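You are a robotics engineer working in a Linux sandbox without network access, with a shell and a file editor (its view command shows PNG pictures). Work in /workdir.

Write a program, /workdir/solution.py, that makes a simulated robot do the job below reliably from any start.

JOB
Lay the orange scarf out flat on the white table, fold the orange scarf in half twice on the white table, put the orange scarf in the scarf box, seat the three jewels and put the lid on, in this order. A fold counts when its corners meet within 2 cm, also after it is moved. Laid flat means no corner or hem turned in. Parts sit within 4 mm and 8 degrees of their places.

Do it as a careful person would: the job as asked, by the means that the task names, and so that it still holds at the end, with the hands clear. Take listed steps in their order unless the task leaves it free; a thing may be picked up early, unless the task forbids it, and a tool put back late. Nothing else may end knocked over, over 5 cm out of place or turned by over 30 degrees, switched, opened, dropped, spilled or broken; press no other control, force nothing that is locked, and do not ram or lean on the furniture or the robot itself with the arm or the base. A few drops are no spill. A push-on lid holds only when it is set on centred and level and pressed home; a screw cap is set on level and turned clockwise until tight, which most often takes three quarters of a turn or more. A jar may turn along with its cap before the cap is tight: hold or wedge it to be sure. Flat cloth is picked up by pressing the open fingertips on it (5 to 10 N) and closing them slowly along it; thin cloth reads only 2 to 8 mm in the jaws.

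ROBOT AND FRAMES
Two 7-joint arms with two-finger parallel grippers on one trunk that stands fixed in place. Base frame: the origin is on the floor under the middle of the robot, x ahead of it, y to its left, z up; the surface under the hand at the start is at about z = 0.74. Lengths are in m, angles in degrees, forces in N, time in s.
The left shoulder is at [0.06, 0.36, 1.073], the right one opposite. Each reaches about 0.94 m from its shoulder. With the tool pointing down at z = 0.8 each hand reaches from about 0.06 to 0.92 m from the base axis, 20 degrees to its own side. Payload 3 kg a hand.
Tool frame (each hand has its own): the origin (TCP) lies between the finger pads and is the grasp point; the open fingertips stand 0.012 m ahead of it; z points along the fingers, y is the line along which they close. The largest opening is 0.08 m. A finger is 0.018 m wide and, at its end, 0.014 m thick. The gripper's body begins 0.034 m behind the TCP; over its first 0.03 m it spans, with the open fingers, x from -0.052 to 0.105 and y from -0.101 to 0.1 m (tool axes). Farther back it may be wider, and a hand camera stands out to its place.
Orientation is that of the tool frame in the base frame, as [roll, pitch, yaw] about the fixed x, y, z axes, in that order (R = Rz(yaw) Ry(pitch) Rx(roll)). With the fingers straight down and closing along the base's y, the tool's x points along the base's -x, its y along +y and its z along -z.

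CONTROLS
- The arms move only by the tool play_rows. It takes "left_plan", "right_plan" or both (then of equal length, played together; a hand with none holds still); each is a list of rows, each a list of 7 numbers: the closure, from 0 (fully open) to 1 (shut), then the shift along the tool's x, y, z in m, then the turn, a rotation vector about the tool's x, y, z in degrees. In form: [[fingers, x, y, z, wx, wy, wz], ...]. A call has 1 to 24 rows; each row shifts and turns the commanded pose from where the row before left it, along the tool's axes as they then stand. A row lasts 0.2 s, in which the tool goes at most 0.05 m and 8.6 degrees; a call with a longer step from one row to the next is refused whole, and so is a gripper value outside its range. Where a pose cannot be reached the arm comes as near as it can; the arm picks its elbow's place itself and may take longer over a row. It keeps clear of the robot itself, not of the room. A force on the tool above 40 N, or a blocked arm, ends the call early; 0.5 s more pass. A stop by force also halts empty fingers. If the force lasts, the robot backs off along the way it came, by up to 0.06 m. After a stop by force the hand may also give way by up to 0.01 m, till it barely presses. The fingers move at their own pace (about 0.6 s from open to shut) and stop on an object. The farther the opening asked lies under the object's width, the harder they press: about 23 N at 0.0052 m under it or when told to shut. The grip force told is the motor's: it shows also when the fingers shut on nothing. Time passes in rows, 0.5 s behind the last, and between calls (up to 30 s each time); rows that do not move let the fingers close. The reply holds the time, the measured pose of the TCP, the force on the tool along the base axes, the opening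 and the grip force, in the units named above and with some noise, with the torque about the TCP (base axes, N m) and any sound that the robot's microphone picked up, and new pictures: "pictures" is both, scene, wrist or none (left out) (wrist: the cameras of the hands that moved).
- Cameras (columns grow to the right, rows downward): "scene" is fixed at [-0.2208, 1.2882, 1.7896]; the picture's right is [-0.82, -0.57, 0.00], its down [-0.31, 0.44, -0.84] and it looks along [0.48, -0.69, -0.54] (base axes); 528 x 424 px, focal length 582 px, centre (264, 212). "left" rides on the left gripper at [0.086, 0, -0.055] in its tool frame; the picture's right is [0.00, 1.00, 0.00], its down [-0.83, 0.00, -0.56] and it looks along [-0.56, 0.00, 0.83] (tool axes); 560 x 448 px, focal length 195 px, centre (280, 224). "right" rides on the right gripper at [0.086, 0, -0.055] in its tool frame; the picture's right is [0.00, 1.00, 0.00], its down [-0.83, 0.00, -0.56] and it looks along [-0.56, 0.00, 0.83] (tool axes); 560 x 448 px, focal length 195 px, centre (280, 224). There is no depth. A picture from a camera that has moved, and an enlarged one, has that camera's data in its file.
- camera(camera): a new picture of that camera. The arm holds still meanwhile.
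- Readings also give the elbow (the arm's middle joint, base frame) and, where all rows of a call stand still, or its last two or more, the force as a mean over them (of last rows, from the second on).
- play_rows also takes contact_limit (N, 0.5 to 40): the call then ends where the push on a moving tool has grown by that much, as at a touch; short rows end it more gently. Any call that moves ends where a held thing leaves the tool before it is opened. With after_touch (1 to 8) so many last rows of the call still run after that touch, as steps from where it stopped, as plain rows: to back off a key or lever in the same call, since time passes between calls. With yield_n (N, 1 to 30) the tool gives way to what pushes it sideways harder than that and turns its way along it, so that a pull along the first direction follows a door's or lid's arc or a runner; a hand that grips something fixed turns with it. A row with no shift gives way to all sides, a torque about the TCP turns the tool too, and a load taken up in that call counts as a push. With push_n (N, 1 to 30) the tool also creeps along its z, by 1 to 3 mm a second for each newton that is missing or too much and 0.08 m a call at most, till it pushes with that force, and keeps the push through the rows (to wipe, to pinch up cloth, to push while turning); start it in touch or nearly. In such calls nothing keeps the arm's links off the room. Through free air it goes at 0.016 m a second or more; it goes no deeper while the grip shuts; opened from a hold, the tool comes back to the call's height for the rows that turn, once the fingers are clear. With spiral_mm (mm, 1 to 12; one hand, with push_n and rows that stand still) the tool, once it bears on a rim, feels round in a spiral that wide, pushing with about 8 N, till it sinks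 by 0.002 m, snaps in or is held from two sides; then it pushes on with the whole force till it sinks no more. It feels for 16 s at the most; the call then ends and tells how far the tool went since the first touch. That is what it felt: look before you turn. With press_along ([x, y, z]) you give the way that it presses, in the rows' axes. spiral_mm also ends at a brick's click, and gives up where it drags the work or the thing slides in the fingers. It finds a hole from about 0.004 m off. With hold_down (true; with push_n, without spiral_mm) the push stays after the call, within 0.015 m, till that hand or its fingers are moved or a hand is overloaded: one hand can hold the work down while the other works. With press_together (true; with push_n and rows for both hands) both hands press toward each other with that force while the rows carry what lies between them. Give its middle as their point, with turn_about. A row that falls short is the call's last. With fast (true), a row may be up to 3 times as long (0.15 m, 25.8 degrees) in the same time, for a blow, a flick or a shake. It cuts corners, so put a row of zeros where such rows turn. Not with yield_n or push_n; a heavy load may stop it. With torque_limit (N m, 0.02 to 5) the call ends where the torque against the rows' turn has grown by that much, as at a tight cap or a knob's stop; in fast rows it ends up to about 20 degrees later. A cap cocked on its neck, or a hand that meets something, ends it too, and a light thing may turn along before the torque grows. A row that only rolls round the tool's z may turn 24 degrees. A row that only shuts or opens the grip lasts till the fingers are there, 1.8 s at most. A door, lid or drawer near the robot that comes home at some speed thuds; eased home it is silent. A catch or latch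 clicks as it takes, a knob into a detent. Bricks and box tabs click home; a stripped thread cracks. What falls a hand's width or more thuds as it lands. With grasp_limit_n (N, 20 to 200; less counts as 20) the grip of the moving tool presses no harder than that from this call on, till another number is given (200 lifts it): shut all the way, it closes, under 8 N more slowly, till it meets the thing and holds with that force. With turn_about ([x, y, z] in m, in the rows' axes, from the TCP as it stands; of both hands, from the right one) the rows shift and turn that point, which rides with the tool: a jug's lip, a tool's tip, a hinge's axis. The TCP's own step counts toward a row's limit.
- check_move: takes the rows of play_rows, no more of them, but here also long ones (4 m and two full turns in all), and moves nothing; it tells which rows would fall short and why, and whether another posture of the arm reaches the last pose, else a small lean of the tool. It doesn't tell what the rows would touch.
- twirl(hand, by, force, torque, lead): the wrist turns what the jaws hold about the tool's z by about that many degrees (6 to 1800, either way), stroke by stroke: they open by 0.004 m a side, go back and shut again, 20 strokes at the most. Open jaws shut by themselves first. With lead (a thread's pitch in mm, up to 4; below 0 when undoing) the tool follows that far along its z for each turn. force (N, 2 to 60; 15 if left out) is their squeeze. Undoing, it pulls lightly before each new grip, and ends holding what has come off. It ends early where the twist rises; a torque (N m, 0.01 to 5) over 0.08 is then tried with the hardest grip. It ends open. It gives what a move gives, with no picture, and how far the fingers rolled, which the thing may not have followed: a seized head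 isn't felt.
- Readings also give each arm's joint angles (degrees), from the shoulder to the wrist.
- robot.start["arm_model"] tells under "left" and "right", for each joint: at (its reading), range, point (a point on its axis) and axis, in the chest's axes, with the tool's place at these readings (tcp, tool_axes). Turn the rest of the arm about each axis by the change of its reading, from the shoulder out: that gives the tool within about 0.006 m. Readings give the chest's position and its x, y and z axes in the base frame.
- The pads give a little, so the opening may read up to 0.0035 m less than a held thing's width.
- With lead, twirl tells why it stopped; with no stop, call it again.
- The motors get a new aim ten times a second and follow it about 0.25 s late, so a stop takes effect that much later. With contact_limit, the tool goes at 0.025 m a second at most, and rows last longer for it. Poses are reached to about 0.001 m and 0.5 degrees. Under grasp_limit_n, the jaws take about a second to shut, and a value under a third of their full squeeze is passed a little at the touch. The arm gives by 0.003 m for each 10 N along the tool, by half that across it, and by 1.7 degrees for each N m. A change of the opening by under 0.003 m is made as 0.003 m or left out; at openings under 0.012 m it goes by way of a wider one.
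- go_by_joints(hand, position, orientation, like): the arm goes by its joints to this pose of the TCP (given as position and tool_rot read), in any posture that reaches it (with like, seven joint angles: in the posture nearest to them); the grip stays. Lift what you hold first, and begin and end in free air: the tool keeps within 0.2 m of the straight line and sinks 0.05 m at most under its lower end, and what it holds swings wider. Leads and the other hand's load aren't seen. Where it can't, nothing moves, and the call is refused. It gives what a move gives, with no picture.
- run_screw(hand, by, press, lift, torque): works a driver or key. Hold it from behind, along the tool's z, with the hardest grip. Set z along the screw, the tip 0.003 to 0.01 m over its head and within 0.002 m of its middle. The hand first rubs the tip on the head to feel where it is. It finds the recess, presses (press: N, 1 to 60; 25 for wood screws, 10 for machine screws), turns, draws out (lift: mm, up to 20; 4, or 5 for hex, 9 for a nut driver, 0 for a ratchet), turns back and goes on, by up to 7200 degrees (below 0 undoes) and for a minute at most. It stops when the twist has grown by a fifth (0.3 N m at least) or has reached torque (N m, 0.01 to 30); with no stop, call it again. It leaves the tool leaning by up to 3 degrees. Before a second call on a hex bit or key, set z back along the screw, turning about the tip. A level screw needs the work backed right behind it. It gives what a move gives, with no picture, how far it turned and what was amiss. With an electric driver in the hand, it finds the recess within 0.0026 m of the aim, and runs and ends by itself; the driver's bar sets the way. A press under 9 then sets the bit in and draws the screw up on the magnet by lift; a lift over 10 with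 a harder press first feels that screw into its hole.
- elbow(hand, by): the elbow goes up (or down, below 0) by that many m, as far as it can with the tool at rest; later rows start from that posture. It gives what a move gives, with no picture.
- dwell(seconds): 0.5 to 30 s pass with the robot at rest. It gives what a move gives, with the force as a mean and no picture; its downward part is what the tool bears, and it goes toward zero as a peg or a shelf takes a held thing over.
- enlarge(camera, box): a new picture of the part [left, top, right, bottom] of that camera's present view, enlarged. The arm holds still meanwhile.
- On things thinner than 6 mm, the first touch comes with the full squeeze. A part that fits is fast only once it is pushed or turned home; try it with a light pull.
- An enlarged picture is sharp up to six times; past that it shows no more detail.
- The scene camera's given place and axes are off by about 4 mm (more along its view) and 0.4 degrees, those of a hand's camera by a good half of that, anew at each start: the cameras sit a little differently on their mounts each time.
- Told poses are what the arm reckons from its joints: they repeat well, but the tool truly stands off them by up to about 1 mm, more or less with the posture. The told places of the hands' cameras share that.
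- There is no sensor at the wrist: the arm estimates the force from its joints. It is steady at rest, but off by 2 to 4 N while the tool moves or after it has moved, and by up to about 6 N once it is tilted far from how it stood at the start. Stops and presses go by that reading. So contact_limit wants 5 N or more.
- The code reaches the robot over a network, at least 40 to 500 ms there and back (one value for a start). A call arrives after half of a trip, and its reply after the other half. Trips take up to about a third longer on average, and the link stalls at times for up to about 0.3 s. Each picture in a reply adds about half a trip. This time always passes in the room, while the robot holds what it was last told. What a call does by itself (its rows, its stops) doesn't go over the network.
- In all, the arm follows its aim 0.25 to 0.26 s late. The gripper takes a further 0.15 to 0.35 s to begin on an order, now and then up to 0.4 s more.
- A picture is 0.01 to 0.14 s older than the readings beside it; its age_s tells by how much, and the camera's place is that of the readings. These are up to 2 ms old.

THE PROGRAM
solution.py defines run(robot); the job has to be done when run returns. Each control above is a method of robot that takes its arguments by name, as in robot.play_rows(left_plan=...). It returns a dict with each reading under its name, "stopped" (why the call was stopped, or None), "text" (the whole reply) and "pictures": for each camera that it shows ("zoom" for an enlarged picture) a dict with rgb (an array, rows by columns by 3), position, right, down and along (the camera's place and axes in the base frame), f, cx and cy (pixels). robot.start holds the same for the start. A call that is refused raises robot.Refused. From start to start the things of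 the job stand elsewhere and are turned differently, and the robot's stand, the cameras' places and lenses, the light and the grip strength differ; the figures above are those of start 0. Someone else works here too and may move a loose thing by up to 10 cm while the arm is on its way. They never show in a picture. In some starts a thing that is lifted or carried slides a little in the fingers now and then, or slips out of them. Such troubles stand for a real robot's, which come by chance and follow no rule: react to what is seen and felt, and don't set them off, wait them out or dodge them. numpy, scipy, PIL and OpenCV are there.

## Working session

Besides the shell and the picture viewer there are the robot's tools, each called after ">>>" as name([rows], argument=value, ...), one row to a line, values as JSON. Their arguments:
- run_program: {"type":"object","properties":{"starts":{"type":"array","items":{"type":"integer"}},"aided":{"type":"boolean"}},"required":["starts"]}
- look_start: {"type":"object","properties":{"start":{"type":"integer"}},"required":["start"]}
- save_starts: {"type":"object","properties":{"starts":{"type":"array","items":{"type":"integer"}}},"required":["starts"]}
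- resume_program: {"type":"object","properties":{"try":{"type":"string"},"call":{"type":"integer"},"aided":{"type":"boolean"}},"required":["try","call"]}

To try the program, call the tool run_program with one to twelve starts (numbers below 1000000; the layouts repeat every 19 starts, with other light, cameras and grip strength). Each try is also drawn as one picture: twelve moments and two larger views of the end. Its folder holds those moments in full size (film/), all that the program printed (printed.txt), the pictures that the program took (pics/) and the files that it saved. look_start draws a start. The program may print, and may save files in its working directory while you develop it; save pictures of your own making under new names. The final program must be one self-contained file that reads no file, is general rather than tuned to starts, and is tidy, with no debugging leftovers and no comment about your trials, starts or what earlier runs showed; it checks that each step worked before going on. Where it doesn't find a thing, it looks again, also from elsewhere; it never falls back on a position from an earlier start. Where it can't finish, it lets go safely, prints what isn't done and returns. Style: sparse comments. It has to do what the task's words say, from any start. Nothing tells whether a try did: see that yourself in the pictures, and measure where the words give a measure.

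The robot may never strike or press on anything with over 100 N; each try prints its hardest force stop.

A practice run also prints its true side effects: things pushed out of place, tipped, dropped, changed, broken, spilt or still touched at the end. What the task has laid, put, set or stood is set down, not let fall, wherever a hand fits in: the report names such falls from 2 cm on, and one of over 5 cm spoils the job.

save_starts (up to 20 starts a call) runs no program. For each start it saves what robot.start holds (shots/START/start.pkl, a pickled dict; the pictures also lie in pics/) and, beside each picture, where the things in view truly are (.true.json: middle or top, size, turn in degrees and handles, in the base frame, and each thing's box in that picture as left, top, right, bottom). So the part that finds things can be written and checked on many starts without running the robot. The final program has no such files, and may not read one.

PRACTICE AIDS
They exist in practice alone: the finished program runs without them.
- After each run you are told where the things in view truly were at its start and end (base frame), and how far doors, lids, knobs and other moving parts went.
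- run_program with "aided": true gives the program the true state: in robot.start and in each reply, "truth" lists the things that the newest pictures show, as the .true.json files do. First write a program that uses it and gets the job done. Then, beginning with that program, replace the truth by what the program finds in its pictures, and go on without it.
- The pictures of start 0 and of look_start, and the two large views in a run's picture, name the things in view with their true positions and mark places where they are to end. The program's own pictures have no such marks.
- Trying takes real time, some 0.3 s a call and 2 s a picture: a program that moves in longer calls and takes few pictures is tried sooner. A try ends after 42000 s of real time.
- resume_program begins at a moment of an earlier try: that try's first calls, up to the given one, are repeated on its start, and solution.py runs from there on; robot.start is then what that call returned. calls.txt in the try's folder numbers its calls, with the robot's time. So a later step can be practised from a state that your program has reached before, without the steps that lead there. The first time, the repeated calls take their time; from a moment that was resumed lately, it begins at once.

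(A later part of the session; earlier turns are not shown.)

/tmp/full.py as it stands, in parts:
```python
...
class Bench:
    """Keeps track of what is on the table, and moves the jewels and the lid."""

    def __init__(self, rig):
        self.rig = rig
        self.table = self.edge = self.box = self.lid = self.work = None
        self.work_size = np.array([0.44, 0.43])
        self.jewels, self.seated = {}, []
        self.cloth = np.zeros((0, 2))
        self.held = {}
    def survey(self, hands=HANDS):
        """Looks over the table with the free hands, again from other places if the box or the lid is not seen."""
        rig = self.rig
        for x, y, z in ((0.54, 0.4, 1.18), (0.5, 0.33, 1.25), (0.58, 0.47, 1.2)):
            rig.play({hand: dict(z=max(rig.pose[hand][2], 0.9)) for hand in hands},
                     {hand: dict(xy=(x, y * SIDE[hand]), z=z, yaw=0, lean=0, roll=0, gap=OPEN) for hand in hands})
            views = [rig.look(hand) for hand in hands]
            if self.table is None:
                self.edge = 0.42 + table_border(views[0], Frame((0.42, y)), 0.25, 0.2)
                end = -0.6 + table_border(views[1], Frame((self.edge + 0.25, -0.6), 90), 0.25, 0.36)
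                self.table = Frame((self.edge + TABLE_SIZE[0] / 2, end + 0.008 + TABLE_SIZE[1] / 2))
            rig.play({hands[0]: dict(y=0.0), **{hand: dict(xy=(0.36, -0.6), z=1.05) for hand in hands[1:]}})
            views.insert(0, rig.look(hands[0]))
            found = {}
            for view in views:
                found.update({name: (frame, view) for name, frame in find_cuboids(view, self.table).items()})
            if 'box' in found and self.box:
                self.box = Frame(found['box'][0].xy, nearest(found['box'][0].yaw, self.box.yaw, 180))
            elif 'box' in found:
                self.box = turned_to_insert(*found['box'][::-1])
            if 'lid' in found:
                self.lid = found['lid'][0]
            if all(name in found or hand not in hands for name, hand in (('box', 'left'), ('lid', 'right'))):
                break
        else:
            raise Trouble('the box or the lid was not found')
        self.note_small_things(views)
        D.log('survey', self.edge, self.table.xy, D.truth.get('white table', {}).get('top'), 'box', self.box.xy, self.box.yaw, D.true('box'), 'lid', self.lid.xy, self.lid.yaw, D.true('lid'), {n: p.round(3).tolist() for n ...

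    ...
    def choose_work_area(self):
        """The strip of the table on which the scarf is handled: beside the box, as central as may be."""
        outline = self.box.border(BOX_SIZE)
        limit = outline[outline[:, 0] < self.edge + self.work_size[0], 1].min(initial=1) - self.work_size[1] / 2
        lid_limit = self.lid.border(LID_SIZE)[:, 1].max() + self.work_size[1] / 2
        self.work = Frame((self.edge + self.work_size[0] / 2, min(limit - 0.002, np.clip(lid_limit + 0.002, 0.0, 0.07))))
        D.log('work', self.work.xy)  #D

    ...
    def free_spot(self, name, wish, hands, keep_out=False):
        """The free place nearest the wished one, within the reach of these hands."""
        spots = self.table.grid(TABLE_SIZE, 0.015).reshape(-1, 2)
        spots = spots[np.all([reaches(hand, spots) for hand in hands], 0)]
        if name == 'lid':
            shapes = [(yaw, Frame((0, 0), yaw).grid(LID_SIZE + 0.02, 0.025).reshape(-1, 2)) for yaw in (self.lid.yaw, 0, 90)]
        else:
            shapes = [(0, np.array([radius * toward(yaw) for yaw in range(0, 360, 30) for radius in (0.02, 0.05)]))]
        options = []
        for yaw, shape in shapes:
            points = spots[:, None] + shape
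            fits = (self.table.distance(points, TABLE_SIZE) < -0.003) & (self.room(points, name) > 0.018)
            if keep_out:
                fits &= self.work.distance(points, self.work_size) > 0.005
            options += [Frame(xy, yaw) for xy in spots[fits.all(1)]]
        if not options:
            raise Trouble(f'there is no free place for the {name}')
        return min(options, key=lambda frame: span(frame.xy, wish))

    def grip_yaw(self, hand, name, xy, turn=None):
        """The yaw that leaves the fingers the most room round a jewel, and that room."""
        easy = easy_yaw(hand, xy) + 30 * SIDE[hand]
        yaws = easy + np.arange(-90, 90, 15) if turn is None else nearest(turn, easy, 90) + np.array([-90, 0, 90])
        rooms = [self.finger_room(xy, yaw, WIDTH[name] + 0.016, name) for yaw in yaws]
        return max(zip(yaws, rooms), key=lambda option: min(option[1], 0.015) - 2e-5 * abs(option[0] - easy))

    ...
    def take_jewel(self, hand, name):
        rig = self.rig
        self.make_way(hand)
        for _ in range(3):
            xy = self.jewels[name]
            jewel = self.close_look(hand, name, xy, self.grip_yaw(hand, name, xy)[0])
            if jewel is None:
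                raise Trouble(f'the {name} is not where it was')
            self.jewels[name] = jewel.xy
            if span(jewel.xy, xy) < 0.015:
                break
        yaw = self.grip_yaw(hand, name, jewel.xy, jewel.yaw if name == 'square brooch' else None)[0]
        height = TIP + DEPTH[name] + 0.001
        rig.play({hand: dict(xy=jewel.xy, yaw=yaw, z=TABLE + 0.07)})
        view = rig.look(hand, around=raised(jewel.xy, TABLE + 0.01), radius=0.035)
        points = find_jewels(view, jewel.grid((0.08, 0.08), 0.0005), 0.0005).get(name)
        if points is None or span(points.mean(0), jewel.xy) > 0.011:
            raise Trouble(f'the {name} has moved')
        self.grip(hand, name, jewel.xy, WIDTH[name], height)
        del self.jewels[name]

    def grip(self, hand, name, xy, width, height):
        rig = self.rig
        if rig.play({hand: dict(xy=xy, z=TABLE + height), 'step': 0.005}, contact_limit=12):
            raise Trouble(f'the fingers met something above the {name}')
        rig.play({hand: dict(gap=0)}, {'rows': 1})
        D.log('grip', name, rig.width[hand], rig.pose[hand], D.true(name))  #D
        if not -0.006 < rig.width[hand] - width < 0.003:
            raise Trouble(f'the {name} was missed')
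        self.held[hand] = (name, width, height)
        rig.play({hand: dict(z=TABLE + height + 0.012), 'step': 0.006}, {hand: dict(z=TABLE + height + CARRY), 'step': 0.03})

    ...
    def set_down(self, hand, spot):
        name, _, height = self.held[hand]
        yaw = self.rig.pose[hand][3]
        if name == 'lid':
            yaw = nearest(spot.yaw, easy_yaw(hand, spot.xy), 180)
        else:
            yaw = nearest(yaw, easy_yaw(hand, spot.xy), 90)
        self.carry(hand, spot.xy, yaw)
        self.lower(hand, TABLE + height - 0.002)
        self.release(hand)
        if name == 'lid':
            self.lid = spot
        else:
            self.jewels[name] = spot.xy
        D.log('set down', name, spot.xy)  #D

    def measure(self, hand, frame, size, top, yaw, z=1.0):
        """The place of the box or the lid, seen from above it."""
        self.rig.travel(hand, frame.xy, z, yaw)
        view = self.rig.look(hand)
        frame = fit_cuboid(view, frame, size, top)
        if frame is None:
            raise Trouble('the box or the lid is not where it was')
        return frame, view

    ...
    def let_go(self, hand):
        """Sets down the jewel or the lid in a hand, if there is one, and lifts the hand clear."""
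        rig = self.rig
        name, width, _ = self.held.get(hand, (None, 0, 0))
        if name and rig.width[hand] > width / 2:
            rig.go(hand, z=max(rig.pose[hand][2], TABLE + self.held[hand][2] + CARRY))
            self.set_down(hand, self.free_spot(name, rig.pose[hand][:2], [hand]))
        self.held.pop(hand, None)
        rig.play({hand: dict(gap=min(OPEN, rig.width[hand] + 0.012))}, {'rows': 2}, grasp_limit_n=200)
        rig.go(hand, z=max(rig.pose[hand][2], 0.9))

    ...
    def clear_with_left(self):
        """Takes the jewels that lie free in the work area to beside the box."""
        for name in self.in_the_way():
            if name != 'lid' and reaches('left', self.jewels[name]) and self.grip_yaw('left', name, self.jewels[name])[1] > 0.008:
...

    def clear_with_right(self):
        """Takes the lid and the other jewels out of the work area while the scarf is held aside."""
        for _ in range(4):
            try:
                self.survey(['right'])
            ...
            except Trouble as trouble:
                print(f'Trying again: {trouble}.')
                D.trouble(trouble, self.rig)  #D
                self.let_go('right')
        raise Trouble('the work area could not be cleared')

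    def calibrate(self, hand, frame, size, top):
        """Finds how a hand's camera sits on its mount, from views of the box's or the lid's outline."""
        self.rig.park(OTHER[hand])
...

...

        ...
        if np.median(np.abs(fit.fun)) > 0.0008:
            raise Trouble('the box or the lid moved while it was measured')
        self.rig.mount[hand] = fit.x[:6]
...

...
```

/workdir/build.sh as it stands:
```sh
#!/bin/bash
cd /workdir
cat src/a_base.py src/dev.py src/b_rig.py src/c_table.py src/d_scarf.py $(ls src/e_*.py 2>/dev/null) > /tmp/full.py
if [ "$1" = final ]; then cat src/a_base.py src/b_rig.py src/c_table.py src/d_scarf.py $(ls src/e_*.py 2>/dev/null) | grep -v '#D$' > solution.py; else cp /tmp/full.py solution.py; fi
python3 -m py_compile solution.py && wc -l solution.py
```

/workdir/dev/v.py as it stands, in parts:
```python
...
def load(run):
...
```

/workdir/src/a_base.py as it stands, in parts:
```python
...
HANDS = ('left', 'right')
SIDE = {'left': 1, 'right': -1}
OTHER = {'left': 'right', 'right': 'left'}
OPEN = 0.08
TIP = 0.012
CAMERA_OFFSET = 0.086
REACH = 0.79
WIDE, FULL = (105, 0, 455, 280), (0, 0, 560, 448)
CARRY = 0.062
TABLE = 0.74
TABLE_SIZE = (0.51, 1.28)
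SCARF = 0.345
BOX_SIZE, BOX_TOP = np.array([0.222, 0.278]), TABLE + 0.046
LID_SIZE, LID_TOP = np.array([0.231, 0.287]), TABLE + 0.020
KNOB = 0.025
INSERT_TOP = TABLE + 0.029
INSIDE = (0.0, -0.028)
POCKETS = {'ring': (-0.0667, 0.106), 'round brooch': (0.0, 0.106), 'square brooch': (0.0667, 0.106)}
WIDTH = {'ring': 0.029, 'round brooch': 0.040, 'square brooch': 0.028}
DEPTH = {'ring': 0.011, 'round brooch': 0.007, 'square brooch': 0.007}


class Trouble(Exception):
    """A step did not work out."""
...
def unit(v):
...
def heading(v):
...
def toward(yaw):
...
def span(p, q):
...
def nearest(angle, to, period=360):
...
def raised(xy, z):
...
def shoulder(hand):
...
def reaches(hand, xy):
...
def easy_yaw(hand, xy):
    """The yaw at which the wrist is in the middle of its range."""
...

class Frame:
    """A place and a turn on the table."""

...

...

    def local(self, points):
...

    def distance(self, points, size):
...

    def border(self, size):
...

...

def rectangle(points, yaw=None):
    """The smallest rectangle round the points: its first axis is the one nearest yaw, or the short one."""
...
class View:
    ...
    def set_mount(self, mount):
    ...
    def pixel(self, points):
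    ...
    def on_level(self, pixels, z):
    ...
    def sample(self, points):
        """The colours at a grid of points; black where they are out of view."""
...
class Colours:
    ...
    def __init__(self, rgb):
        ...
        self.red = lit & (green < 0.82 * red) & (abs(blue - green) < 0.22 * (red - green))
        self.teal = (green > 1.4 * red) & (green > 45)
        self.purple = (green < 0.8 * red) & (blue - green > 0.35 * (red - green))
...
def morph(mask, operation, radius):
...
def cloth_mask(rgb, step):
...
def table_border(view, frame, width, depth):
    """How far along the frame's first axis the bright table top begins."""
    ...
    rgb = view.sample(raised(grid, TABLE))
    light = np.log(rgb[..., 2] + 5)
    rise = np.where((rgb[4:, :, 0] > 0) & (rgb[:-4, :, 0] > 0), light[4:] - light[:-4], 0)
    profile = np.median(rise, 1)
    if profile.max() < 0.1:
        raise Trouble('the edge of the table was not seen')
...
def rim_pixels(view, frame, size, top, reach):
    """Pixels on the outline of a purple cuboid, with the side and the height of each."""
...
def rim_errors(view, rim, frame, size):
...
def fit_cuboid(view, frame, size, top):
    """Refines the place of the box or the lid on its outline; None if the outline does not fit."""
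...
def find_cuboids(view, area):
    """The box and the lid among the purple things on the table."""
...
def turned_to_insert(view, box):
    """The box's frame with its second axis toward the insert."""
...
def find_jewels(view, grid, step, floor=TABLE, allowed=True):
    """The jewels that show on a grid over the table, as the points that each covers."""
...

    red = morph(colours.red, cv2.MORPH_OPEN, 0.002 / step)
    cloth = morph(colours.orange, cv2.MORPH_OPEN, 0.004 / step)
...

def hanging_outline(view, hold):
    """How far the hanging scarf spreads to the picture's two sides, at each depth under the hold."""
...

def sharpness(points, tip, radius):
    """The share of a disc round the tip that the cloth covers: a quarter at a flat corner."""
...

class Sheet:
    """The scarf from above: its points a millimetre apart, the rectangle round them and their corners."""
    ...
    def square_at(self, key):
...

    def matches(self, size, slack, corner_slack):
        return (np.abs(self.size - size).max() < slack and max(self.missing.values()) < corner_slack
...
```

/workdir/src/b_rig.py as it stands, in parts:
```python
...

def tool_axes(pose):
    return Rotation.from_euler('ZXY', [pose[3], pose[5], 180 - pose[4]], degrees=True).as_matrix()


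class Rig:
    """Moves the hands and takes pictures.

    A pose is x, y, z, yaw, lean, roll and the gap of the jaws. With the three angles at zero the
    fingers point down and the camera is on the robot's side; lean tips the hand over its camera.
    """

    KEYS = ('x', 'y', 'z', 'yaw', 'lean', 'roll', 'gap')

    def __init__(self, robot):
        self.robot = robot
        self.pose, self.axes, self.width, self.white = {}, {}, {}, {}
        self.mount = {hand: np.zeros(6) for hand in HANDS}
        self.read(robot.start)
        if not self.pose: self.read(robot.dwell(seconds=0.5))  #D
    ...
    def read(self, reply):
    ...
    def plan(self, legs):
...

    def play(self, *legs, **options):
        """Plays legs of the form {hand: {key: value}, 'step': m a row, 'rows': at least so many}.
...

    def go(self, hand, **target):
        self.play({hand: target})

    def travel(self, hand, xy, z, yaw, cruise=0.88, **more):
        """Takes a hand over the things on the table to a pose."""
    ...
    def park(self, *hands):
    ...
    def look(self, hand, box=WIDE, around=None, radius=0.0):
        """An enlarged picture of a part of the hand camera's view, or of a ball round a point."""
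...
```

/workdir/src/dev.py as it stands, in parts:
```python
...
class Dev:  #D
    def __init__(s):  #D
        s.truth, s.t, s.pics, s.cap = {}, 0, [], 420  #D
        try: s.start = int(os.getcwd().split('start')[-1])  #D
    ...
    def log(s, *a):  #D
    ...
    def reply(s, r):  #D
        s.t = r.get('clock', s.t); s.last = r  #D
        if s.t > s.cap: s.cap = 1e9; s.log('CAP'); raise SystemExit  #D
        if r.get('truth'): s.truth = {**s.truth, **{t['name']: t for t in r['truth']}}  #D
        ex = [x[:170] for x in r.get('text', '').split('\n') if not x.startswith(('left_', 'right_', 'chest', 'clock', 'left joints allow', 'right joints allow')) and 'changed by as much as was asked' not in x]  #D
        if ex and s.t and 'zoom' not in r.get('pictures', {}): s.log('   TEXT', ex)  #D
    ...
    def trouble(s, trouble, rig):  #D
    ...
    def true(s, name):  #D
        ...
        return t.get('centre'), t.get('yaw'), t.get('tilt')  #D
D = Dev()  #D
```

```bash
cd /workdir && mkdir -p old && cp -r src old/src_014 && python3 - <<'EOF'
import re
p='src/a_base.py'; s=open(p).read()
a=s.index('def hanging_outline'); b=s.index('def sharpness')
s=s[:a]+s[b:]
s=s.replace("""POCKETS = {'ring': (-0.0667, 0.106), 'round brooch': (0.0, 0.106), 'square brooch': (0.0667, 0.106)}
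WIDTH = {'ring': 0.029, 'round brooch': 0.040, 'square brooch': 0.028}
DEPTH = {'ring': 0.011, 'round brooch': 0.007, 'square brooch': 0.007}
""","""POCKETS = {'ring': (-0.068, 0.108), 'round brooch': (0.0, 0.108), 'square brooch': (0.068, 0.108)}
WIDTH = {'ring': 0.029, 'round brooch': 0.040, 'square brooch': 0.028, 'lid': 0.025}
HEIGHT = {'ring': 0.024, 'round brooch': 0.018, 'square brooch': 0.017, 'lid': 0.040}
DEPTH = {'ring': 0.013, 'round brooch': 0.008, 'square brooch': 0.008, 'lid': 0.017}
""").replace("KNOB = 0.025\n","")
s=s.replace('''class Frame:
    """A place and a turn''','''def tool_axes(pose):
    return Rotation.from_euler('ZXY', [pose[3], pose[5], 180 - pose[4]], degrees=True).as_matrix()


def within_reach(hand, xy, z, yaw, lean=0.0):
    """A pose whose fingers point outward just as far as the arm needs to get there."""
    away = toward(heading(np.asarray(xy) - shoulder(hand)) - yaw)
    for tilt in range(0, 44, 2):
        pose = np.array([*xy, z, yaw, lean + tilt * away[0], tilt * away[1]])
        fingers = tool_axes(pose)[:, 2]
        wrist = pose[:3] - 0.21 * fingers - raised(shoulder(hand), 1.073)
        if np.hypot(wrist @ fingers, np.linalg.norm(np.cross(wrist, fingers)) - 0.088) < 0.7:
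            break
    return dict(xy=xy, z=z, yaw=yaw, lean=pose[4], roll=pose[5])


class Frame:
    """A place and a turn''')
s=s.replace("""    light = np.log(rgb[..., 2] + 5)
""","""    light = rgb.min(-1)
""").replace("if profile.max() < 0.1:","if profile.max() < 25:")
s=s.replace("""        self.teal =""","""        self.pink = (red > 130) & (green > 0.6 * red) & (green < 0.88 * red) & (blue > green)
        self.teal =""")
s=s.replace("red = morph(colours.red, cv2.MORPH_OPEN, 0.002 / step)","red = morph((colours.red | colours.pink) & allowed, cv2.MORPH_OPEN, 0.002 / step)")
s=s.replace('''    def matches(self, size''','''    def has_hem(self, left, right):
        """Whether two neighbouring corners lie flat, with a whole hem between them."""
        ends = self.corner[left], self.corner[right]
        line = np.linspace(*ends, 30)
        return (abs(span(*ends) - SCARF) < 0.02 and self.square_at(left) and self.square_at(right)
                and cKDTree(self.points[::7]).query(line)[0].max() < 0.025)

    def matches(self, size''')
s=s.replace('''class Sheet:''','''def inward(points, tip):
    return unit(points[span(points, tip) < 0.05].mean(0) - tip)


class Sheet:''')
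open(p,'w').write(s)

p='src/b_rig.py'; s=open(p).read()
a=s.index('def tool_axes'); b=s.index('class Rig')
s=s[:a]+s[b:]
a=s.index('    def play(self'); b=s.index('    def go(self')
s=s[:a]+'''    def send(self, rows, **options):
        try:
            return self.read(self.robot.play_rows(**{f'{hand}_plan': plan for hand, plan in rows.items()}, **options))['stopped']
        except self.robot.Refused as refusal:
            raise Trouble(f'a move was refused ({refusal})') from refusal

    def off_by(self, goals):
        errors = np.abs([self.pose[hand] - goal[:6] for hand, goal in goals.items()])
        return max(errors[:, :3].max(), errors[:, 3:].max() / 400)

    def play(self, *legs, **options):
        """Plays legs of the form {hand: {key: value}, 'step': m a row, 'rows': at least so many}.

        With options a stop is an outcome and is returned; without, a stop or a missed pose is a Trouble.
        """
        rows, poses = self.plan(legs)
        total = len(next(iter(rows.values())))
        for first in range(0, total, 24):
            last = min(first + 24, total) - 1
            stopped = self.send({hand: plan[first:last + 1] for hand, plan in rows.items()}, **options)
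            goals = {hand: poses[hand][last] for hand in rows}
            self.gap.update({hand: round(max(goal[6], 0.0), 5) for hand, goal in goals.items()})
            if not stopped and 'push_n' not in options and 0.008 < self.off_by(goals) < 0.04:
                stopped = self.send(self.plan([{hand: dict(zip(self.KEYS, goal)) for hand, goal in goals.items()}])[0], **options)
            if stopped and options:
                return stopped
            if stopped:
                raise Trouble(stopped)
            if 'push_n' not in options and self.off_by(goals) > 0.012:
                raise Trouble('a hand did not reach its pose')
        return None

'''+s[b:]
s=s.replace('''    def travel(self''','''    def rise(self, hand, z):
        if self.pose[hand][2] < z - 0.005:
            self.go(hand, z=z)

    def travel(self''')
open(p,'w').write(s)

p='src/dev.py'; s=open(p).read()
s=s.replace("{}, 0, [], 420","{}, 0, [], 65").replace("if s.t > s.cap:","if time.time() - s.t0 > s.cap * 60:")
s=s.replace("'right joints allow'))","'right joints allow', 'stops so far'))")
s=s.replace("D = Dev()  #D","""D = Dev()  #D
def print(*a, _p=print, **k):  #D
    _p(*a, **{'file': open('log.txt', 'a'), **k})  #D""")
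open(p,'w').write(s)
EOF
cat > src/c_table.py <<'EOF'


# ---------------------------------------------------------------- the table and the rigid things

class Bench:
    """Keeps track of what is on the table, and moves the jewels and the lid."""

    WORK_SIZE = np.array([0.46, 0.43])

    def __init__(self, rig):
        self.rig = rig
        self.table = self.edge = self.box = self.lid = self.work = None
        self.jewels, self.held, self.seated, self.closed = {}, {}, [], False
        self.cloth = np.zeros((0, 2))
        self.surveys = 0

    def survey(self, hands=HANDS):
        """Looks over the table with the free hands, each time from other places."""
        rig = self.rig
        for _ in range(3):
            x, y, z = ((0.54, 0.4, 1.18), (0.5, 0.33, 1.25), (0.58, 0.47, 1.2))[self.surveys % 3]
            self.surveys += 1
            rig.play({hand: dict(z=max(rig.pose[hand][2], 0.9)) for hand in hands},
                     {hand: dict(xy=(x, y * SIDE[hand]), z=z, yaw=0, lean=0, roll=0, gap=OPEN) for hand in hands})
            views = [rig.look(hand) for hand in hands]
            if self.table is None:
                self.edge = 0.42 + np.mean([table_border(view, Frame((0.42, 0.8 * view.origin[1])), 0.25, 0.2) for view in views])
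                end = -0.6 + table_border(views[1], Frame((self.edge + 0.25, -0.6), 90), 0.25, 0.36)
                self.table = Frame(np.array([self.edge, end]) + 0.009 + np.array(TABLE_SIZE) / 2)
            rig.play({hands[0]: dict(y=0.0), **{hand: dict(xy=(0.36, -0.6), z=1.05) for hand in hands[1:]}})
            views.insert(0, rig.look(hands[0]))
            found = {}
            for view in views:
                found.update({name: (frame, view) for name, frame in find_cuboids(view, self.table).items()})
            if 'box' in found and self.box:
                self.box = Frame(found['box'][0].xy, nearest(found['box'][0].yaw, self.box.yaw, 180))
            elif 'box' in found:
                self.box = turned_to_insert(*found['box'][::-1])
            if 'lid' in found:
                self.lid = found['lid'][0]
            if all(name in found or hand not in hands for name, hand in (('box', 'left'), ('lid', 'right'))):
                break
        if self.box is None or self.lid is None:
            raise Trouble('the box or the lid was not found')
        self.note_small_things(views)
        D.log('survey', self.edge, self.table.xy, 'box', self.box.xy, self.box.yaw, D.true('box'), 'lid', self.lid.xy, self.lid.yaw, D.true('lid'), {n: p.round(3).tolist() for n, p in self.jewels.items()})  #D

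    def in_sight(self, view, grid):
        """Which places of the table are not hidden by the box or the lid."""
        pixels = view.pixel(raised(grid, TABLE + 0.016))
        return np.all([frame.distance(view.on_level(pixels, z), size) > 0.004
                       for frame, size, top in ((self.box, BOX_SIZE, BOX_TOP), (self.lid, LID_SIZE, LID_TOP))
                       for z in (TABLE, top)], 0)

    def note_small_things(self, views):
        step = 0.0015
        grid = self.table.grid(TABLE_SIZE, step)
        sightings, cloth = [], np.zeros(grid.shape[:2], bool)
        for view in views:
            for name, points in find_jewels(view, grid, step, allowed=self.in_sight(view, grid)).items():
                sightings.append((-abs(points[:, 1].mean() - view.origin[1]), name, points.mean(0)))
            cloth |= cloth_mask(view.sample(raised(grid, TABLE + 0.005)), step)
        self.jewels = {name: xy for name, xy in self.jewels.items()
                       if self.level(xy) > TABLE or min(abs(xy[1] - view.origin[1]) for view in views) > 0.3}
        self.jewels.update({name: xy for _, name, xy in sorted(sightings, key=lambda s: s[0]) if name not in self.seated})
        self.cloth = grid[::4, ::4][cloth[::4, ::4]]

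    def level(self, xy):
        """The height of what a jewel would lie on at a place."""
        if self.box.distance(xy, BOX_SIZE) < 0:
            return INSERT_TOP if self.box.local(xy)[1] > 0.078 else TABLE + 0.014
        return LID_TOP if self.lid.distance(xy, LID_SIZE) < 0 else TABLE

    def room(self, points, but=None, within=(0, 0)):
        """The distance from points to the nearest thing; to the rim of the box or the lid if within lies inside it."""
        gaps = [frame.distance(points, size) * np.sign(frame.distance(within, size))
                for name, frame, size in (('box', self.box, BOX_SIZE), ('lid', self.lid, LID_SIZE)) if name != but]
        gaps += [span(points, xy) - WIDTH[name] * 0.6 for name, xy in self.jewels.items() if name != but]
        if len(self.cloth) and but != 'scarf' and self.box.distance(within, BOX_SIZE) > 0:
            gaps.append(cKDTree(self.cloth).query(points)[0])
        return np.min(gaps, 0)

    def finger_room(self, xy, yaw, gap, but):
        across = np.array([-0.016, 0, 0, 0.016]) + gap / 2 * np.array([-1, -1, 1, 1])
        return self.room(Frame(xy, yaw).at(np.array([[-0.01], [0.01]]), across), but, xy).min()

    def choose_work_area(self):
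        """The strip of the table on which the scarf is handled: beside the box, as central as may be."""
        depth, width = self.WORK_SIZE
        outline = self.box.border(BOX_SIZE)
        box_limit = outline[outline[:, 0] < self.edge + depth, 1].min(initial=1) - width / 2
        lid_limit = self.lid.border(LID_SIZE)[:, 1].max() + width / 2
        self.work = Frame((self.edge + depth / 2, min(box_limit - 0.002, np.clip(lid_limit + 0.002, 0.0, 0.07))))
        D.log('work', self.work.xy)  #D

    def in_the_way(self):
        names = [name for name, xy in self.jewels.items() if self.work.distance(xy, self.WORK_SIZE) < 0.025]
        return ['lid'] * bool(self.work.distance(self.lid.border(LID_SIZE), self.WORK_SIZE).min() < -0.008) + names

    def free_spot(self, name, wish, hands, keep_out=False):
        """The free place nearest the wished one, within the reach of these hands; None if there is none."""
        spots = self.table.grid(TABLE_SIZE, 0.015).reshape(-1, 2)
        spots = spots[np.all([span(spots, shoulder(hand)) < REACH - 0.05 for hand in hands], 0)]
        if name == 'lid':
            shapes = [(yaw, Frame((0, 0), yaw).grid(LID_SIZE + 0.02, 0.025).reshape(-1, 2)) for yaw in (self.lid.yaw, 0, 90)]
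        else:
            shapes = [(0, np.array([radius * toward(yaw) for yaw in range(0, 360, 30) for radius in (0.02, 0.05)]))]
        options = []
        for yaw, shape in shapes:
            points = spots[:, None] + shape
            fits = (self.table.distance(points, TABLE_SIZE) < -0.003) & (self.room(points, name) > 0.018)
            if keep_out:
                fits &= self.work.distance(points, self.WORK_SIZE) > 0.005
            options += [Frame(xy, yaw) for xy in spots[fits.all(1)]]
        return min(options, key=lambda frame: span(frame.xy, wish), default=None)

    def grip_yaw(self, hand, name, xy, turn=None):
        """The yaw that leaves the fingers the most room round a jewel, and that room."""
        easy = easy_yaw(hand, xy) + 30 * SIDE[hand]
        yaws = easy + np.arange(-90, 90, 15) if turn is None else nearest(turn, easy, 90) + np.array([-90, 0, 90]) * SIDE[hand]
        options = [(yaw, self.finger_room(xy, yaw, WIDTH[name] + 0.016, name)) for yaw in yaws
                   if abs(yaw - easy_yaw(hand, xy)) < 150]
        return max(options, key=lambda option: min(option[1], 0.015) - 2e-5 * abs(option[0] - easy))

    def close_look(self, hand, name, xy):
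        """A jewel's middle and turn, seen from straight above."""
        floor, yaw = self.level(xy), self.grip_yaw(hand, name, xy)[0]
        if not reaches(hand, xy + CAMERA_OFFSET * toward(yaw)):
            yaw = easy_yaw(hand, xy) - 60 * SIDE[hand]
        self.rig.travel(hand, xy + CAMERA_OFFSET * toward(yaw), floor + 0.125, yaw, gap=WIDTH[name] + 0.016)
        view = self.rig.look(hand, around=raised(xy, floor), radius=0.05)
        grid = Frame(xy).grid((0.1, 0.1), 0.0004)
        points = find_jewels(view, grid, 0.0004, floor, floor > TABLE or self.in_sight(view, grid)).get(name)
        D.log('close', name, None if points is None else points.mean(0), None if points is None else rectangle(points, 0)[0].yaw, D.true(name))  #D
        if points is None:
            raise Trouble(f'the {name} is not where it was')
        return Frame(points.mean(0), rectangle(points, 0)[0].yaw)

    def make_way(self, hand):
        if self.rig.gap[OTHER[hand]] > 0.001:
            self.rig.park(OTHER[hand])

    def take_jewel(self, hand, name):
        self.make_way(hand)
        for _ in range(3):
            guess = self.jewels[name]
            jewel = self.close_look(hand, name, guess)
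            self.jewels[name] = jewel.xy
            if span(jewel.xy, guess) < 0.015:
                break
        yaw = self.grip_yaw(hand, name, jewel.xy, jewel.yaw if name == 'square brooch' else None)[0]
        floor = self.level(jewel.xy)
        height = TIP + (DEPTH[name] if floor == TABLE else 0.003)
        self.rig.play({hand: dict(xy=jewel.xy, yaw=yaw)}, {hand: dict(z=floor + height + 0.03)})
        self.grip(hand, name, jewel.xy, floor, height)

    def grip(self, hand, name, xy, floor, height):
        """Grips a thing with the tool's middle at this height over what it lies on, and lifts it."""
        rig = self.rig
        if rig.play({hand: dict(xy=xy, z=floor + height), 'step': 0.005}, contact_limit=12):
            raise Trouble(f'the fingers met something above the {name}')
        rig.play({hand: dict(gap=0)}, {'rows': 1})
        D.log('grip', name, rig.width[hand], rig.pose[hand], D.true(name))  #D
        if not -0.006 < rig.width[hand] - WIDTH[name] < 0.003:
            raise Trouble(f'the {name} was missed')
        self.jewels.pop(name, None)
        self.held[hand] = (name, height)
        rig.play({hand: dict(z=floor + height + 0.012), 'step': 0.006}, {hand: dict(z=floor + height + CARRY), 'step': 0.03})

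    def has(self, hand):
        return hand in self.held and self.rig.width[hand] > WIDTH[self.held[hand][0]] / 2

    def carry(self, hand, xy, yaw):
        self.rig.play({hand: dict(xy=xy, yaw=yaw), 'step': 0.04})
        if not self.has(hand):
            raise Trouble('something slipped from the fingers')

    def lower(self, hand, xy, yaw, first, last):
        """Lowers what a hand holds, from the first height on slowly, till it touches; tells whether it did."""
        self.rig.play({hand: dict(xy=xy, yaw=yaw, z=first), 'step': 0.02}, {'rows': 1})
        touched = self.rig.play({hand: dict(xy=xy, yaw=yaw, z=last), 'step': 0.002}, contact_limit=6)
        if not self.has(hand):
            raise Trouble('something slipped from the fingers')
        return bool(touched)

    def release(self, hand):
        name, _ = self.held.pop(hand)
        z = self.rig.pose[hand][2]
        self.rig.play({hand: dict(gap=WIDTH[name] + 0.008)}, {'rows': 2}, {hand: dict(z=z + 0.03), 'step': 0.015})

    def set_down(self, hand, spot):
        name, height = self.held[hand]
        if spot is None:
            raise Trouble(f'there is no free place for the {name}')
        yaw = nearest(spot.yaw, self.rig.pose[hand][3], 180) if name == 'lid' else self.rig.pose[hand][3]
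        yaw = nearest(yaw, easy_yaw(hand, spot.xy), 180)
        self.carry(hand, spot.xy, yaw)
        if not self.lower(hand, spot.xy, yaw, TABLE + height + 0.015, TABLE + height - 0.007):
            self.rig.rise(hand, TABLE + height + CARRY)
            raise Trouble(f'the {name} did not touch the table')
        if name == 'lid':
            self.lid = spot
        else:
            self.jewels[name] = spot.xy
        self.release(hand)
        D.log('set down', name, spot.xy)  #D

    def measure(self, hand, frame, size, top, yaw, z=1.0):
        """The place of the box or the lid, seen from above it."""
        self.rig.rise(hand, 0.88)
        self.rig.play({hand: dict(within_reach(hand, frame.xy, z, yaw), gap=OPEN)})
        view = self.rig.look(hand)
        frame = fit_cuboid(view, frame, size, top)
        if frame is None:
            raise Trouble('the box or the lid is not where it was')
        return frame, view

    def take_lid(self, hand):
        self.make_way(hand)
        yaw = nearest(self.lid.yaw, easy_yaw(hand, self.lid.xy), 180)
        self.lid, _ = self.measure(hand, self.lid, LID_SIZE, LID_TOP, yaw)
        D.log('lid', self.lid.xy, self.lid.yaw, D.true('lid'))  #D
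        height = LID_TOP - TABLE + TIP + 0.005
        self.rig.play({hand: dict(xy=self.lid.xy, yaw=nearest(self.lid.yaw, yaw, 180), lean=0, roll=0,
                                  z=TABLE + height + 0.03, gap=0.045)})
        self.grip(hand, 'lid', self.lid.xy, TABLE, height)

    def take_lid_again(self, hand):
        """Feels for the lid under the hand, wherever it rests, and takes it by its knob."""
        rig, height = self.rig, LID_TOP - TABLE + TIP + 0.005
        rig.go(hand, gap=0.06)
        rig.play({hand: dict(z=LID_TOP + TIP - 0.003), 'step': 0.004}, contact_limit=8)
        self.grip(hand, 'lid', rig.pose[hand][:2], rig.pose[hand][2] + 0.005 - height, height)

    def let_go(self, hand):
        """Sets down the jewel or the lid in a hand, if there is one, and lifts the hand clear."""
        rig = self.rig
        if hand in self.held and not self.has(hand):
            name, _ = self.held.pop(hand)
            if name != 'lid':
                self.jewels[name] = rig.pose[hand][:2]
            elif self.box.distance(rig.pose[hand], BOX_SIZE) < 0.19:
                self.take_lid_again(hand)
        if hand in self.held:
            name, height = self.held[hand]
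            rig.rise(hand, TABLE + height + CARRY)
            self.set_down(hand, self.free_spot(name, rig.pose[hand][:2], [hand]))
        rig.play({hand: dict(gap=min(OPEN, rig.width[hand] + 0.012))}, {'rows': 2}, grasp_limit_n=200)
        rig.rise(hand, 0.9)

    def move(self, hand, name, spot):
        if spot is None:
            raise Trouble(f'there is no free place for the {name}')
        if name == 'lid':
            self.take_lid(hand)
        else:
            self.take_jewel(hand, name)
        self.set_down(hand, spot)

    def clear_with_left(self):
        """Takes the jewels that lie free in the work area to beside the box."""
        for name in self.in_the_way():
            if name != 'lid' and reaches('left', self.jewels[name]) and self.grip_yaw('left', name, self.jewels[name])[1] > 0.008:
                spot = self.free_spot(name, (self.edge, self.box.xy[1] + 0.1), ['left'], True)
                if spot:
                    self.move('left', name, spot)

    def next_to_clear(self):
        """The next thing that the right hand can take out of the work area, and where to."""
        for name in self.in_the_way():
            spot = self.free_spot(name, self.lid.xy if name == 'lid' else (self.edge, self.work.xy[1] - 0.3), ['right'], True)
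            if spot and (name == 'lid' or reaches('right', self.jewels[name])):
                return name, spot
        return None

    def clear_with_right(self):
        """Takes the lid and the other jewels out of the work area while the scarf is held aside."""
        for _ in range(4):
            try:
                self.survey(['right'])
                self.cloth = self.cloth[:0]
                while errand := self.next_to_clear():
                    self.move('right', *errand)
                return self.rig.park('right')
            except Trouble as trouble:
                print(f'Trying again: {trouble}.')
                D.trouble(trouble, self.rig)  #D
                self.let_go('right')
        raise Trouble('the work area could not be cleared')

    def calibrate(self, hand, frame, size, top):
        """Finds how a hand's camera sits on its mount, from views of the box's or the lid's outline."""
        self.rig.park(OTHER[hand])
        views = []
        for turn, z in ((80, 1.0), (0, 1.12), (-80, 1.0)):
            frame, view = self.measure(hand, frame, size, top, easy_yaw(hand, frame.xy) + turn * SIDE[hand], z)
            views.append((view, rim_pixels(view, frame, size, top, 0.005)))
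        doubt = np.array([0.003] * 3 + [0.006] * 3 + [0.0005] * 2)

        def errors(v):
            parts = [v[:8] / doubt * 0.0005]
            for view, rim in views:
                view.set_mount(v[:6])
                parts.append(rim_errors(view, rim, Frame(v[8:10], v[10]), size + v[6:8]))
            return np.concatenate(parts)

        fit = least_squares(errors, [0] * 8 + [*frame.xy, frame.yaw], loss='soft_l1', f_scale=0.0005,
                            x_scale=[*doubt, 0.003, 0.003, 0.5])
        D.log('calib', hand, (fit.x * 1000).round(1), np.median(np.abs(fit.fun)) * 1000, D.true('box' if top == BOX_TOP else 'lid'))  #D
        if np.median(np.abs(fit.fun)) > 0.0008:
            raise Trouble('the box or the lid moved while it was measured')
        self.rig.mount[hand] = fit.x[:6]
        return Frame(fit.x[8:10], fit.x[10])

    def prepare(self):
        self.survey()
        if self.work is None:
            self.lid = self.calibrate('right', self.lid, LID_SIZE, LID_TOP)
            self.box = self.calibrate('left', self.box, BOX_SIZE, BOX_TOP)
            self.choose_work_area()

    def bring_to_left(self, name):
        """Sees to it that a thing lies on the bare table where the left hand gets at it."""
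        if name != 'lid' and name not in self.jewels:
            raise Trouble(f'the {name} was not found')
        xy = self.lid.xy if name == 'lid' else self.jewels[name]
        if span(xy, shoulder('left')) > REACH - 0.03:
            self.move('right', name, self.free_spot(name, (self.edge + 0.15, 0.0), HANDS))
        elif name != 'lid' and self.level(xy) > TABLE:
            self.move('left', name, self.free_spot(name, (self.edge, xy[1]), ['left']))
        self.rig.park('right')

    def insert(self, name, xy, yaw, rim):
        """Puts what the left hand holds into its place, feeling for it if it stays on the rim."""
        rig = self.rig
        on_rim = rim + self.held['left'][1]
        self.carry('left', xy, yaw)
        self.lower('left', xy, yaw, on_rim + 0.006, on_rim - DEPTH[name] - 0.003)
        rig.look('left', around=raised(xy, rim), radius=0.05 if name != 'lid' else 0.3); D.log('insert', name, xy, rig.pose['left'], on_rim - rig.pose['left'][2], D.true(name), D.true('box'))  #D
        if on_rim - rig.pose['left'][2] < DEPTH[name] - 0.003:
            rig.play({'left': {}, 'rows': 3}, push_n=8, spiral_mm=3.5)
            rig.look('left', around=raised(xy, rim), radius=0.05 if name != 'lid' else 0.3); D.log('spiral', name, rig.pose['left'], on_rim - rig.pose['left'][2], D.true(name), D.true('box'))  #D
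        if on_rim - rig.pose['left'][2] < 0.003 or not self.has('left'):
            raise Trouble(f'the {name} did not go into its place')
        self.release('left')

    def press_home(self, name, rim, force):
        """Presses with shut fingers on what is under the left hand; tells by its height whether it is home."""
        rig = self.rig
        home = rim - DEPTH[name] + HEIGHT[name] + TIP
        rig.play({'left': dict(z=home + DEPTH[name] + 0.01)}, {'left': dict(gap=0.002)}, {'left': dict(z=home + DEPTH[name] + 0.002)})
        rig.play({'left': {}, 'rows': 14}, push_n=force)
        error = rig.pose['left'][2] - home
        rig.play({'left': dict(z=home + DEPTH[name] + 0.015), 'step': 0.015})
        rig.look('left', around=raised(rig.pose['left'][:2], rim), radius=0.05 if name != 'lid' else 0.3); D.log('pressed', name, error, D.true(name), D.true('box'))  #D
        return -0.005 < error < 0.0025

    def seat(self, name):
        self.bring_to_left(name)
        yaw = nearest(self.box.yaw + 90, easy_yaw('left', self.box.xy), 180)
        self.box, _ = self.measure('left', self.box, BOX_SIZE, BOX_TOP, yaw, 0.98)
        pocket = self.box.at(*POCKETS[name])
        D.log('box', self.box.xy, self.box.yaw, D.true('box'))  #D
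        self.take_jewel('left', name)
        self.insert(name, pocket, nearest(self.box.yaw + 90, yaw, 180), INSERT_TOP)
        self.jewels[name] = self.rig.pose['left'][:2]
        if not self.press_home(name, INSERT_TOP, 6):
            raise Trouble(f'the {name} is not seated')
        del self.jewels[name]
        self.seated.append(name)

    def close_box(self):
        self.bring_to_left('lid')
        yaw = nearest(self.box.yaw, easy_yaw('left', self.box.xy), 180)
        self.box, _ = self.measure('left', self.box, BOX_SIZE, BOX_TOP, yaw)
        self.take_lid('left')
        self.insert('lid', self.box.xy, nearest(self.box.yaw, yaw, 180), BOX_TOP)
        if not self.press_home('lid', BOX_TOP, 18):
            self.take_lid_again('left')
            raise Trouble('the lid is not home')
        self.closed = True
EOF
cat > src/d_scarf.py <<'EOF'


# ---------------------------------------------------------------- the scarf

class Scarf:
    """Spreads, folds and packs the scarf."""

    INSET = 0.016
    NEAR_LEFT, NEAR_RIGHT, FAR_LEFT, FAR_RIGHT = (-1, 1), (-1, -1), (1, 1), (1, -1)
    SQUARE_ON = {'left': -90, 'right': 90}

    def __init__(self, rig, bench):
        self.rig, self.bench = rig, bench
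        self.folds, self.packed, self.picks = 0, False, 0
        self.yaws, self.lane = self.SQUARE_ON, 0.0

    def holds(self, hand):
        return 0.0006 < self.rig.width[hand] < 0.02 and self.rig.gap[hand] < 0.001

    def outline(self, hand, x, y, z):
        """The points of the table that the scarf covers, seen from above."""
        edge = self.bench.edge
        self.rig.travel(hand, (edge + x, y), z, 0, gap=OPEN)
        grid = Frame((edge + 0.253, y)).grid((0.5, 0.8), 0.001)
        points = grid[cloth_mask(self.rig.look(hand).sample(raised(grid, TABLE + 0.002)), 0.001)]
        if len(points) < 3000:
            raise Trouble('the scarf is not where it was')
        return points

    def watch(self, y=None):
        y = self.lane if y is None else y
        self.rig.park('right')
        for _ in range(2):
            points = self.outline('left', 0.12, max(y, -0.2), 1.13)
            y, before = points[:, 1].mean(), y
            if abs(y - before) < 0.1:
                break
        sheet = Sheet(points)
        D.cloth('watch', sheet.size, sheet.area, sheet.frame.yaw, np.array(list(sheet.missing.values())), [int(sheet.square_at(k)) for k in sheet.corner])  #D
        return sheet

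    def pinch(self, spots, gap, force, layers=1):
        """Presses open fingers on the cloth, closes them along it and lifts it a little."""
        rig = self.rig
        rig.play({hand: dict(spot, z=max(0.86, rig.pose[hand][2] - 0.2), gap=gap) for hand, spot in spots.items()},
                 {**{hand: dict(z=TABLE + TIP + 0.018) for hand in spots}, 'step': 0.035},
                 {**{hand: dict(z=TABLE + TIP + 0.001 * layers) for hand in spots}, 'step': 0.007})
        shut = {hand: dict(gap=0) for hand in spots}
        if rig.play({**{hand: {} for hand in spots}, 'rows': 3}, {**shut, 'rows': 8}, push_n=force):
            rig.play(shut, {'rows': 2}, grasp_limit_n=200)
        rig.play({**{hand: dict(z=TABLE + TIP + 0.025) for hand in spots}, 'step': 0.012}, {'rows': 1}, grasp_limit_n=200)
        rig.look(next(iter(spots)), (140, 150, 420, 374)); D.cloth('pinched', {h: rig.width[h] for h in spots})  #D
        return all(self.holds(hand) for hand in spots)

    def drop(self, *hands, gap=0.056):
        self.rig.play({hand: dict(gap=gap) for hand in hands}, {'rows': 3}, grasp_limit_n=200)
        self.rig.play({hand: dict(z=max(0.86, self.rig.pose[hand][2])) for hand in hands})

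    def both(self, width, x, z, step=0.045, lean=0):
        """A leg for the two hands side by side, x ahead of the table's edge."""
        return {'step': step, **{hand: within_reach(hand, (self.bench.edge + x, self.lane + SIDE[hand] * width / 2), z,
                                                    self.yaws[hand], lean) for hand in HANDS}}

    def haul(self, *legs):
        self.rig.play(*legs)
        if not all(self.holds(hand) for hand in HANDS if hand in legs[0]):
            raise Trouble('the scarf slipped from the fingers')

    def pick_up(self, sheet):
        """Lifts the scarf with the left hand by the sharpest tip of its outline."""
        tips = cv2.convexHull(sheet.points.astype(np.float32))[:, 0]
        options = []
        for tip in sorted(tips, key=lambda tip: sharpness(sheet.points, tip, 0.06)):
            along = inward(sheet.points, tip)
            xy = tip + 0.02 * along
            yaw = nearest(heading(along), easy_yaw('left', xy), 180)
            if (reaches('left', xy) and self.bench.level(xy) == TABLE and self.bench.finger_room(xy, yaw, 0.06, 'scarf') > 0.003
                    and all(span(xy, other['xy']) > 0.04 for other in options)):
                options.append(dict(xy=xy, yaw=yaw))
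        if not options:
            raise Trouble('no part of the scarf can be pinched')
        spot = options[self.picks % len(options)]
        D.log('tip', spot['xy'], spot['yaw'])  #D
        if not self.pinch({'left': spot}, 0.06, 7, 3):
            self.picks += 1
            raise Trouble('the scarf was not pinched')
        self.haul({'left': dict(z=0.95), 'step': 0.03}, {'left': dict(xy=(0.53, np.clip(spot['xy'][1], 0, 0.3)), z=1.28)})

    def take_trailing_corner(self):
        """Draws the hanging scarf over the table's edge; the right hand takes the corner that comes last."""
        rig, edge = self.rig, self.bench.edge
        yaw = nearest(-50, rig.pose['left'][3], 180)

        def leg(x, y, z, step):
            return {'left': within_reach('left', (edge + x, self.lane + y), z, yaw), 'step': step}

        self.haul(leg(-0.06, -0.05, 1.26, 0.048), leg(-0.06, -0.15, 1.02, 0.048))
        for height in (0.95, 1.02, 1.09):
            self.haul(leg(0.38, 0.15, height, 0.035), leg(0.38, 0.15, 0.86, 0.035))
            points = self.outline('right', 0.12, self.lane - 0.1, 1.02)
            behind = points[(points - rig.pose['left'][:2]) @ toward(35) < 0]
            if len(behind) < 500:
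                raise Trouble('the trailing scarf was not seen')
            tip = behind[np.argmax(span(behind, rig.pose['left']))]
            if tip[0] > edge + 0.025:
                break
        along = inward(points, tip)
        D.cloth('trail', tip, heading(along), sharpness(points, tip, 0.05))  #D
        if not self.pinch({'right': dict(xy=tip + 0.021 * along, yaw=max(heading(along) - 90, -75))}, 0.044, 7):
            raise Trouble('the trailing corner was not pinched')

    def stretch(self, least, most, z):
        """Draws the hands apart till the scarf is taut, and tells how far apart they are then."""
        self.haul(self.both(least, 0.2, z), {'rows': 2})
        self.rig.play(self.both(most, 0.2, z, 0.005), contact_limit=10)
        D.log('taut', least, span(self.rig.pose['left'], self.rig.pose['right']), dict(self.rig.width))  #D
        return span(self.rig.pose['left'], self.rig.pose['right'])

    def lay_triangle(self):
        """Lays the scarf down from its taut diagonal, so that a neighbour of the right hand's corner points outward."""
        rig = self.rig
        self.yaws = {'left': nearest(0, rig.pose['left'][3], 180), 'right': 0}
        width = self.stretch(min(0.42, span(rig.pose['left'], rig.pose['right'])), 0.48, 1.1) - 0.025
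        self.haul(self.both(width, 0.2, 1.1), self.both(width, 0.38, 1.07), self.both(width, 0.3, 0.99, 0.03),
                  self.both(width, 0.08, 0.81, 0.035), self.both(width, 0.01, 0.785, 0.03))
        self.drop('left', gap=0.035)

    def take_apex(self):
        """Pinches the top layer at the triangle's tip with the left hand."""
        rig = self.rig
        for attempt in range(3):
            points = self.outline('left', 0.14, self.lane + 0.08, 1.1)
            apex = points[np.argmax(points[:, 0])]
            hem = heading(apex - rig.pose['right'][:2])
            lean, roll, inset = ((18, 0, 0.016), (0, 3, 0.016), (0, 0, 0.028))[(D.start + attempt) % 3]
            D.cloth('apex', apex, hem, span(apex, rig.pose['right']), heading(inward(points, apex)), sharpness(points, apex, 0.05), (lean, roll, inset))  #D
            spot = dict(xy=Frame(apex, hem).at(-self.INSET, inset), yaw=hem - 180, lean=lean, roll=roll)
            if self.pinch({'left': spot}, 0.044, 7) and rig.width['left'] < 0.0025:
                return
            rig.go('left', z=TABLE + TIP + 0.012)
            self.drop('left')
        raise Trouble('the second corner was not pinched')

    def open_out(self, sheet):
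        """Gets two neighbouring corners of the crumpled scarf into the hands, and tells how far apart they may go."""
        bench = self.bench
        self.pick_up(sheet)
        if len(bench.jewels) < len(POCKETS) or bench.in_the_way():
            self.haul({'left': dict(xy=(0.56, 0.45), z=1.36)})
            bench.clear_with_right()
        self.take_trailing_corner()
        self.lay_triangle()
        self.take_apex()
        self.yaws = {'left': -90, 'right': 45}
        return self.stretch(0.28, 0.35, 1.14) - 0.015

    def take_hem(self, left, right, side):
        """Lifts two corners; the scarf lies beyond them (side 1) or on the robot's side of them (side -1)."""
        yaw = heading(left - right) - 90
        spots = {hand: dict(xy=Frame(corner, yaw).at(side * self.INSET, -self.INSET * SIDE[hand]),
                            yaw=yaw + self.SQUARE_ON[hand], lean=0, roll=0) for hand, corner in zip(HANDS, (left, right))}
        if not self.pinch(spots, 0.044, 7):
            self.drop(*HANDS)
            raise Trouble('a corner of the scarf was not pinched')
        self.yaws = self.SQUARE_ON
        self.haul({hand: within_reach(hand, spot['xy'], 0.95, spot['yaw']) for hand, spot in spots.items()})
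        return min(span(left, right), SCARF) - 2 * self.INSET

    def smooth_off(self, width, x, side):
        """Lets the corners go at the table, stroking them outward."""
        self.haul(self.both(width, x, 0.76, 0.012))
        self.rig.play({hand: dict(gap=0.03) for hand in HANDS}, {'rows': 3}, self.both(width + 0.015, x - 0.022 * side, 0.762, 0.008),
                      self.both(width + 0.03, x - 0.04 * side, 0.785, 0.012), self.both(width + 0.03, x - 0.03 * side, 0.87),
                      grasp_limit_n=200)

    def spread_over_edge(self, width):
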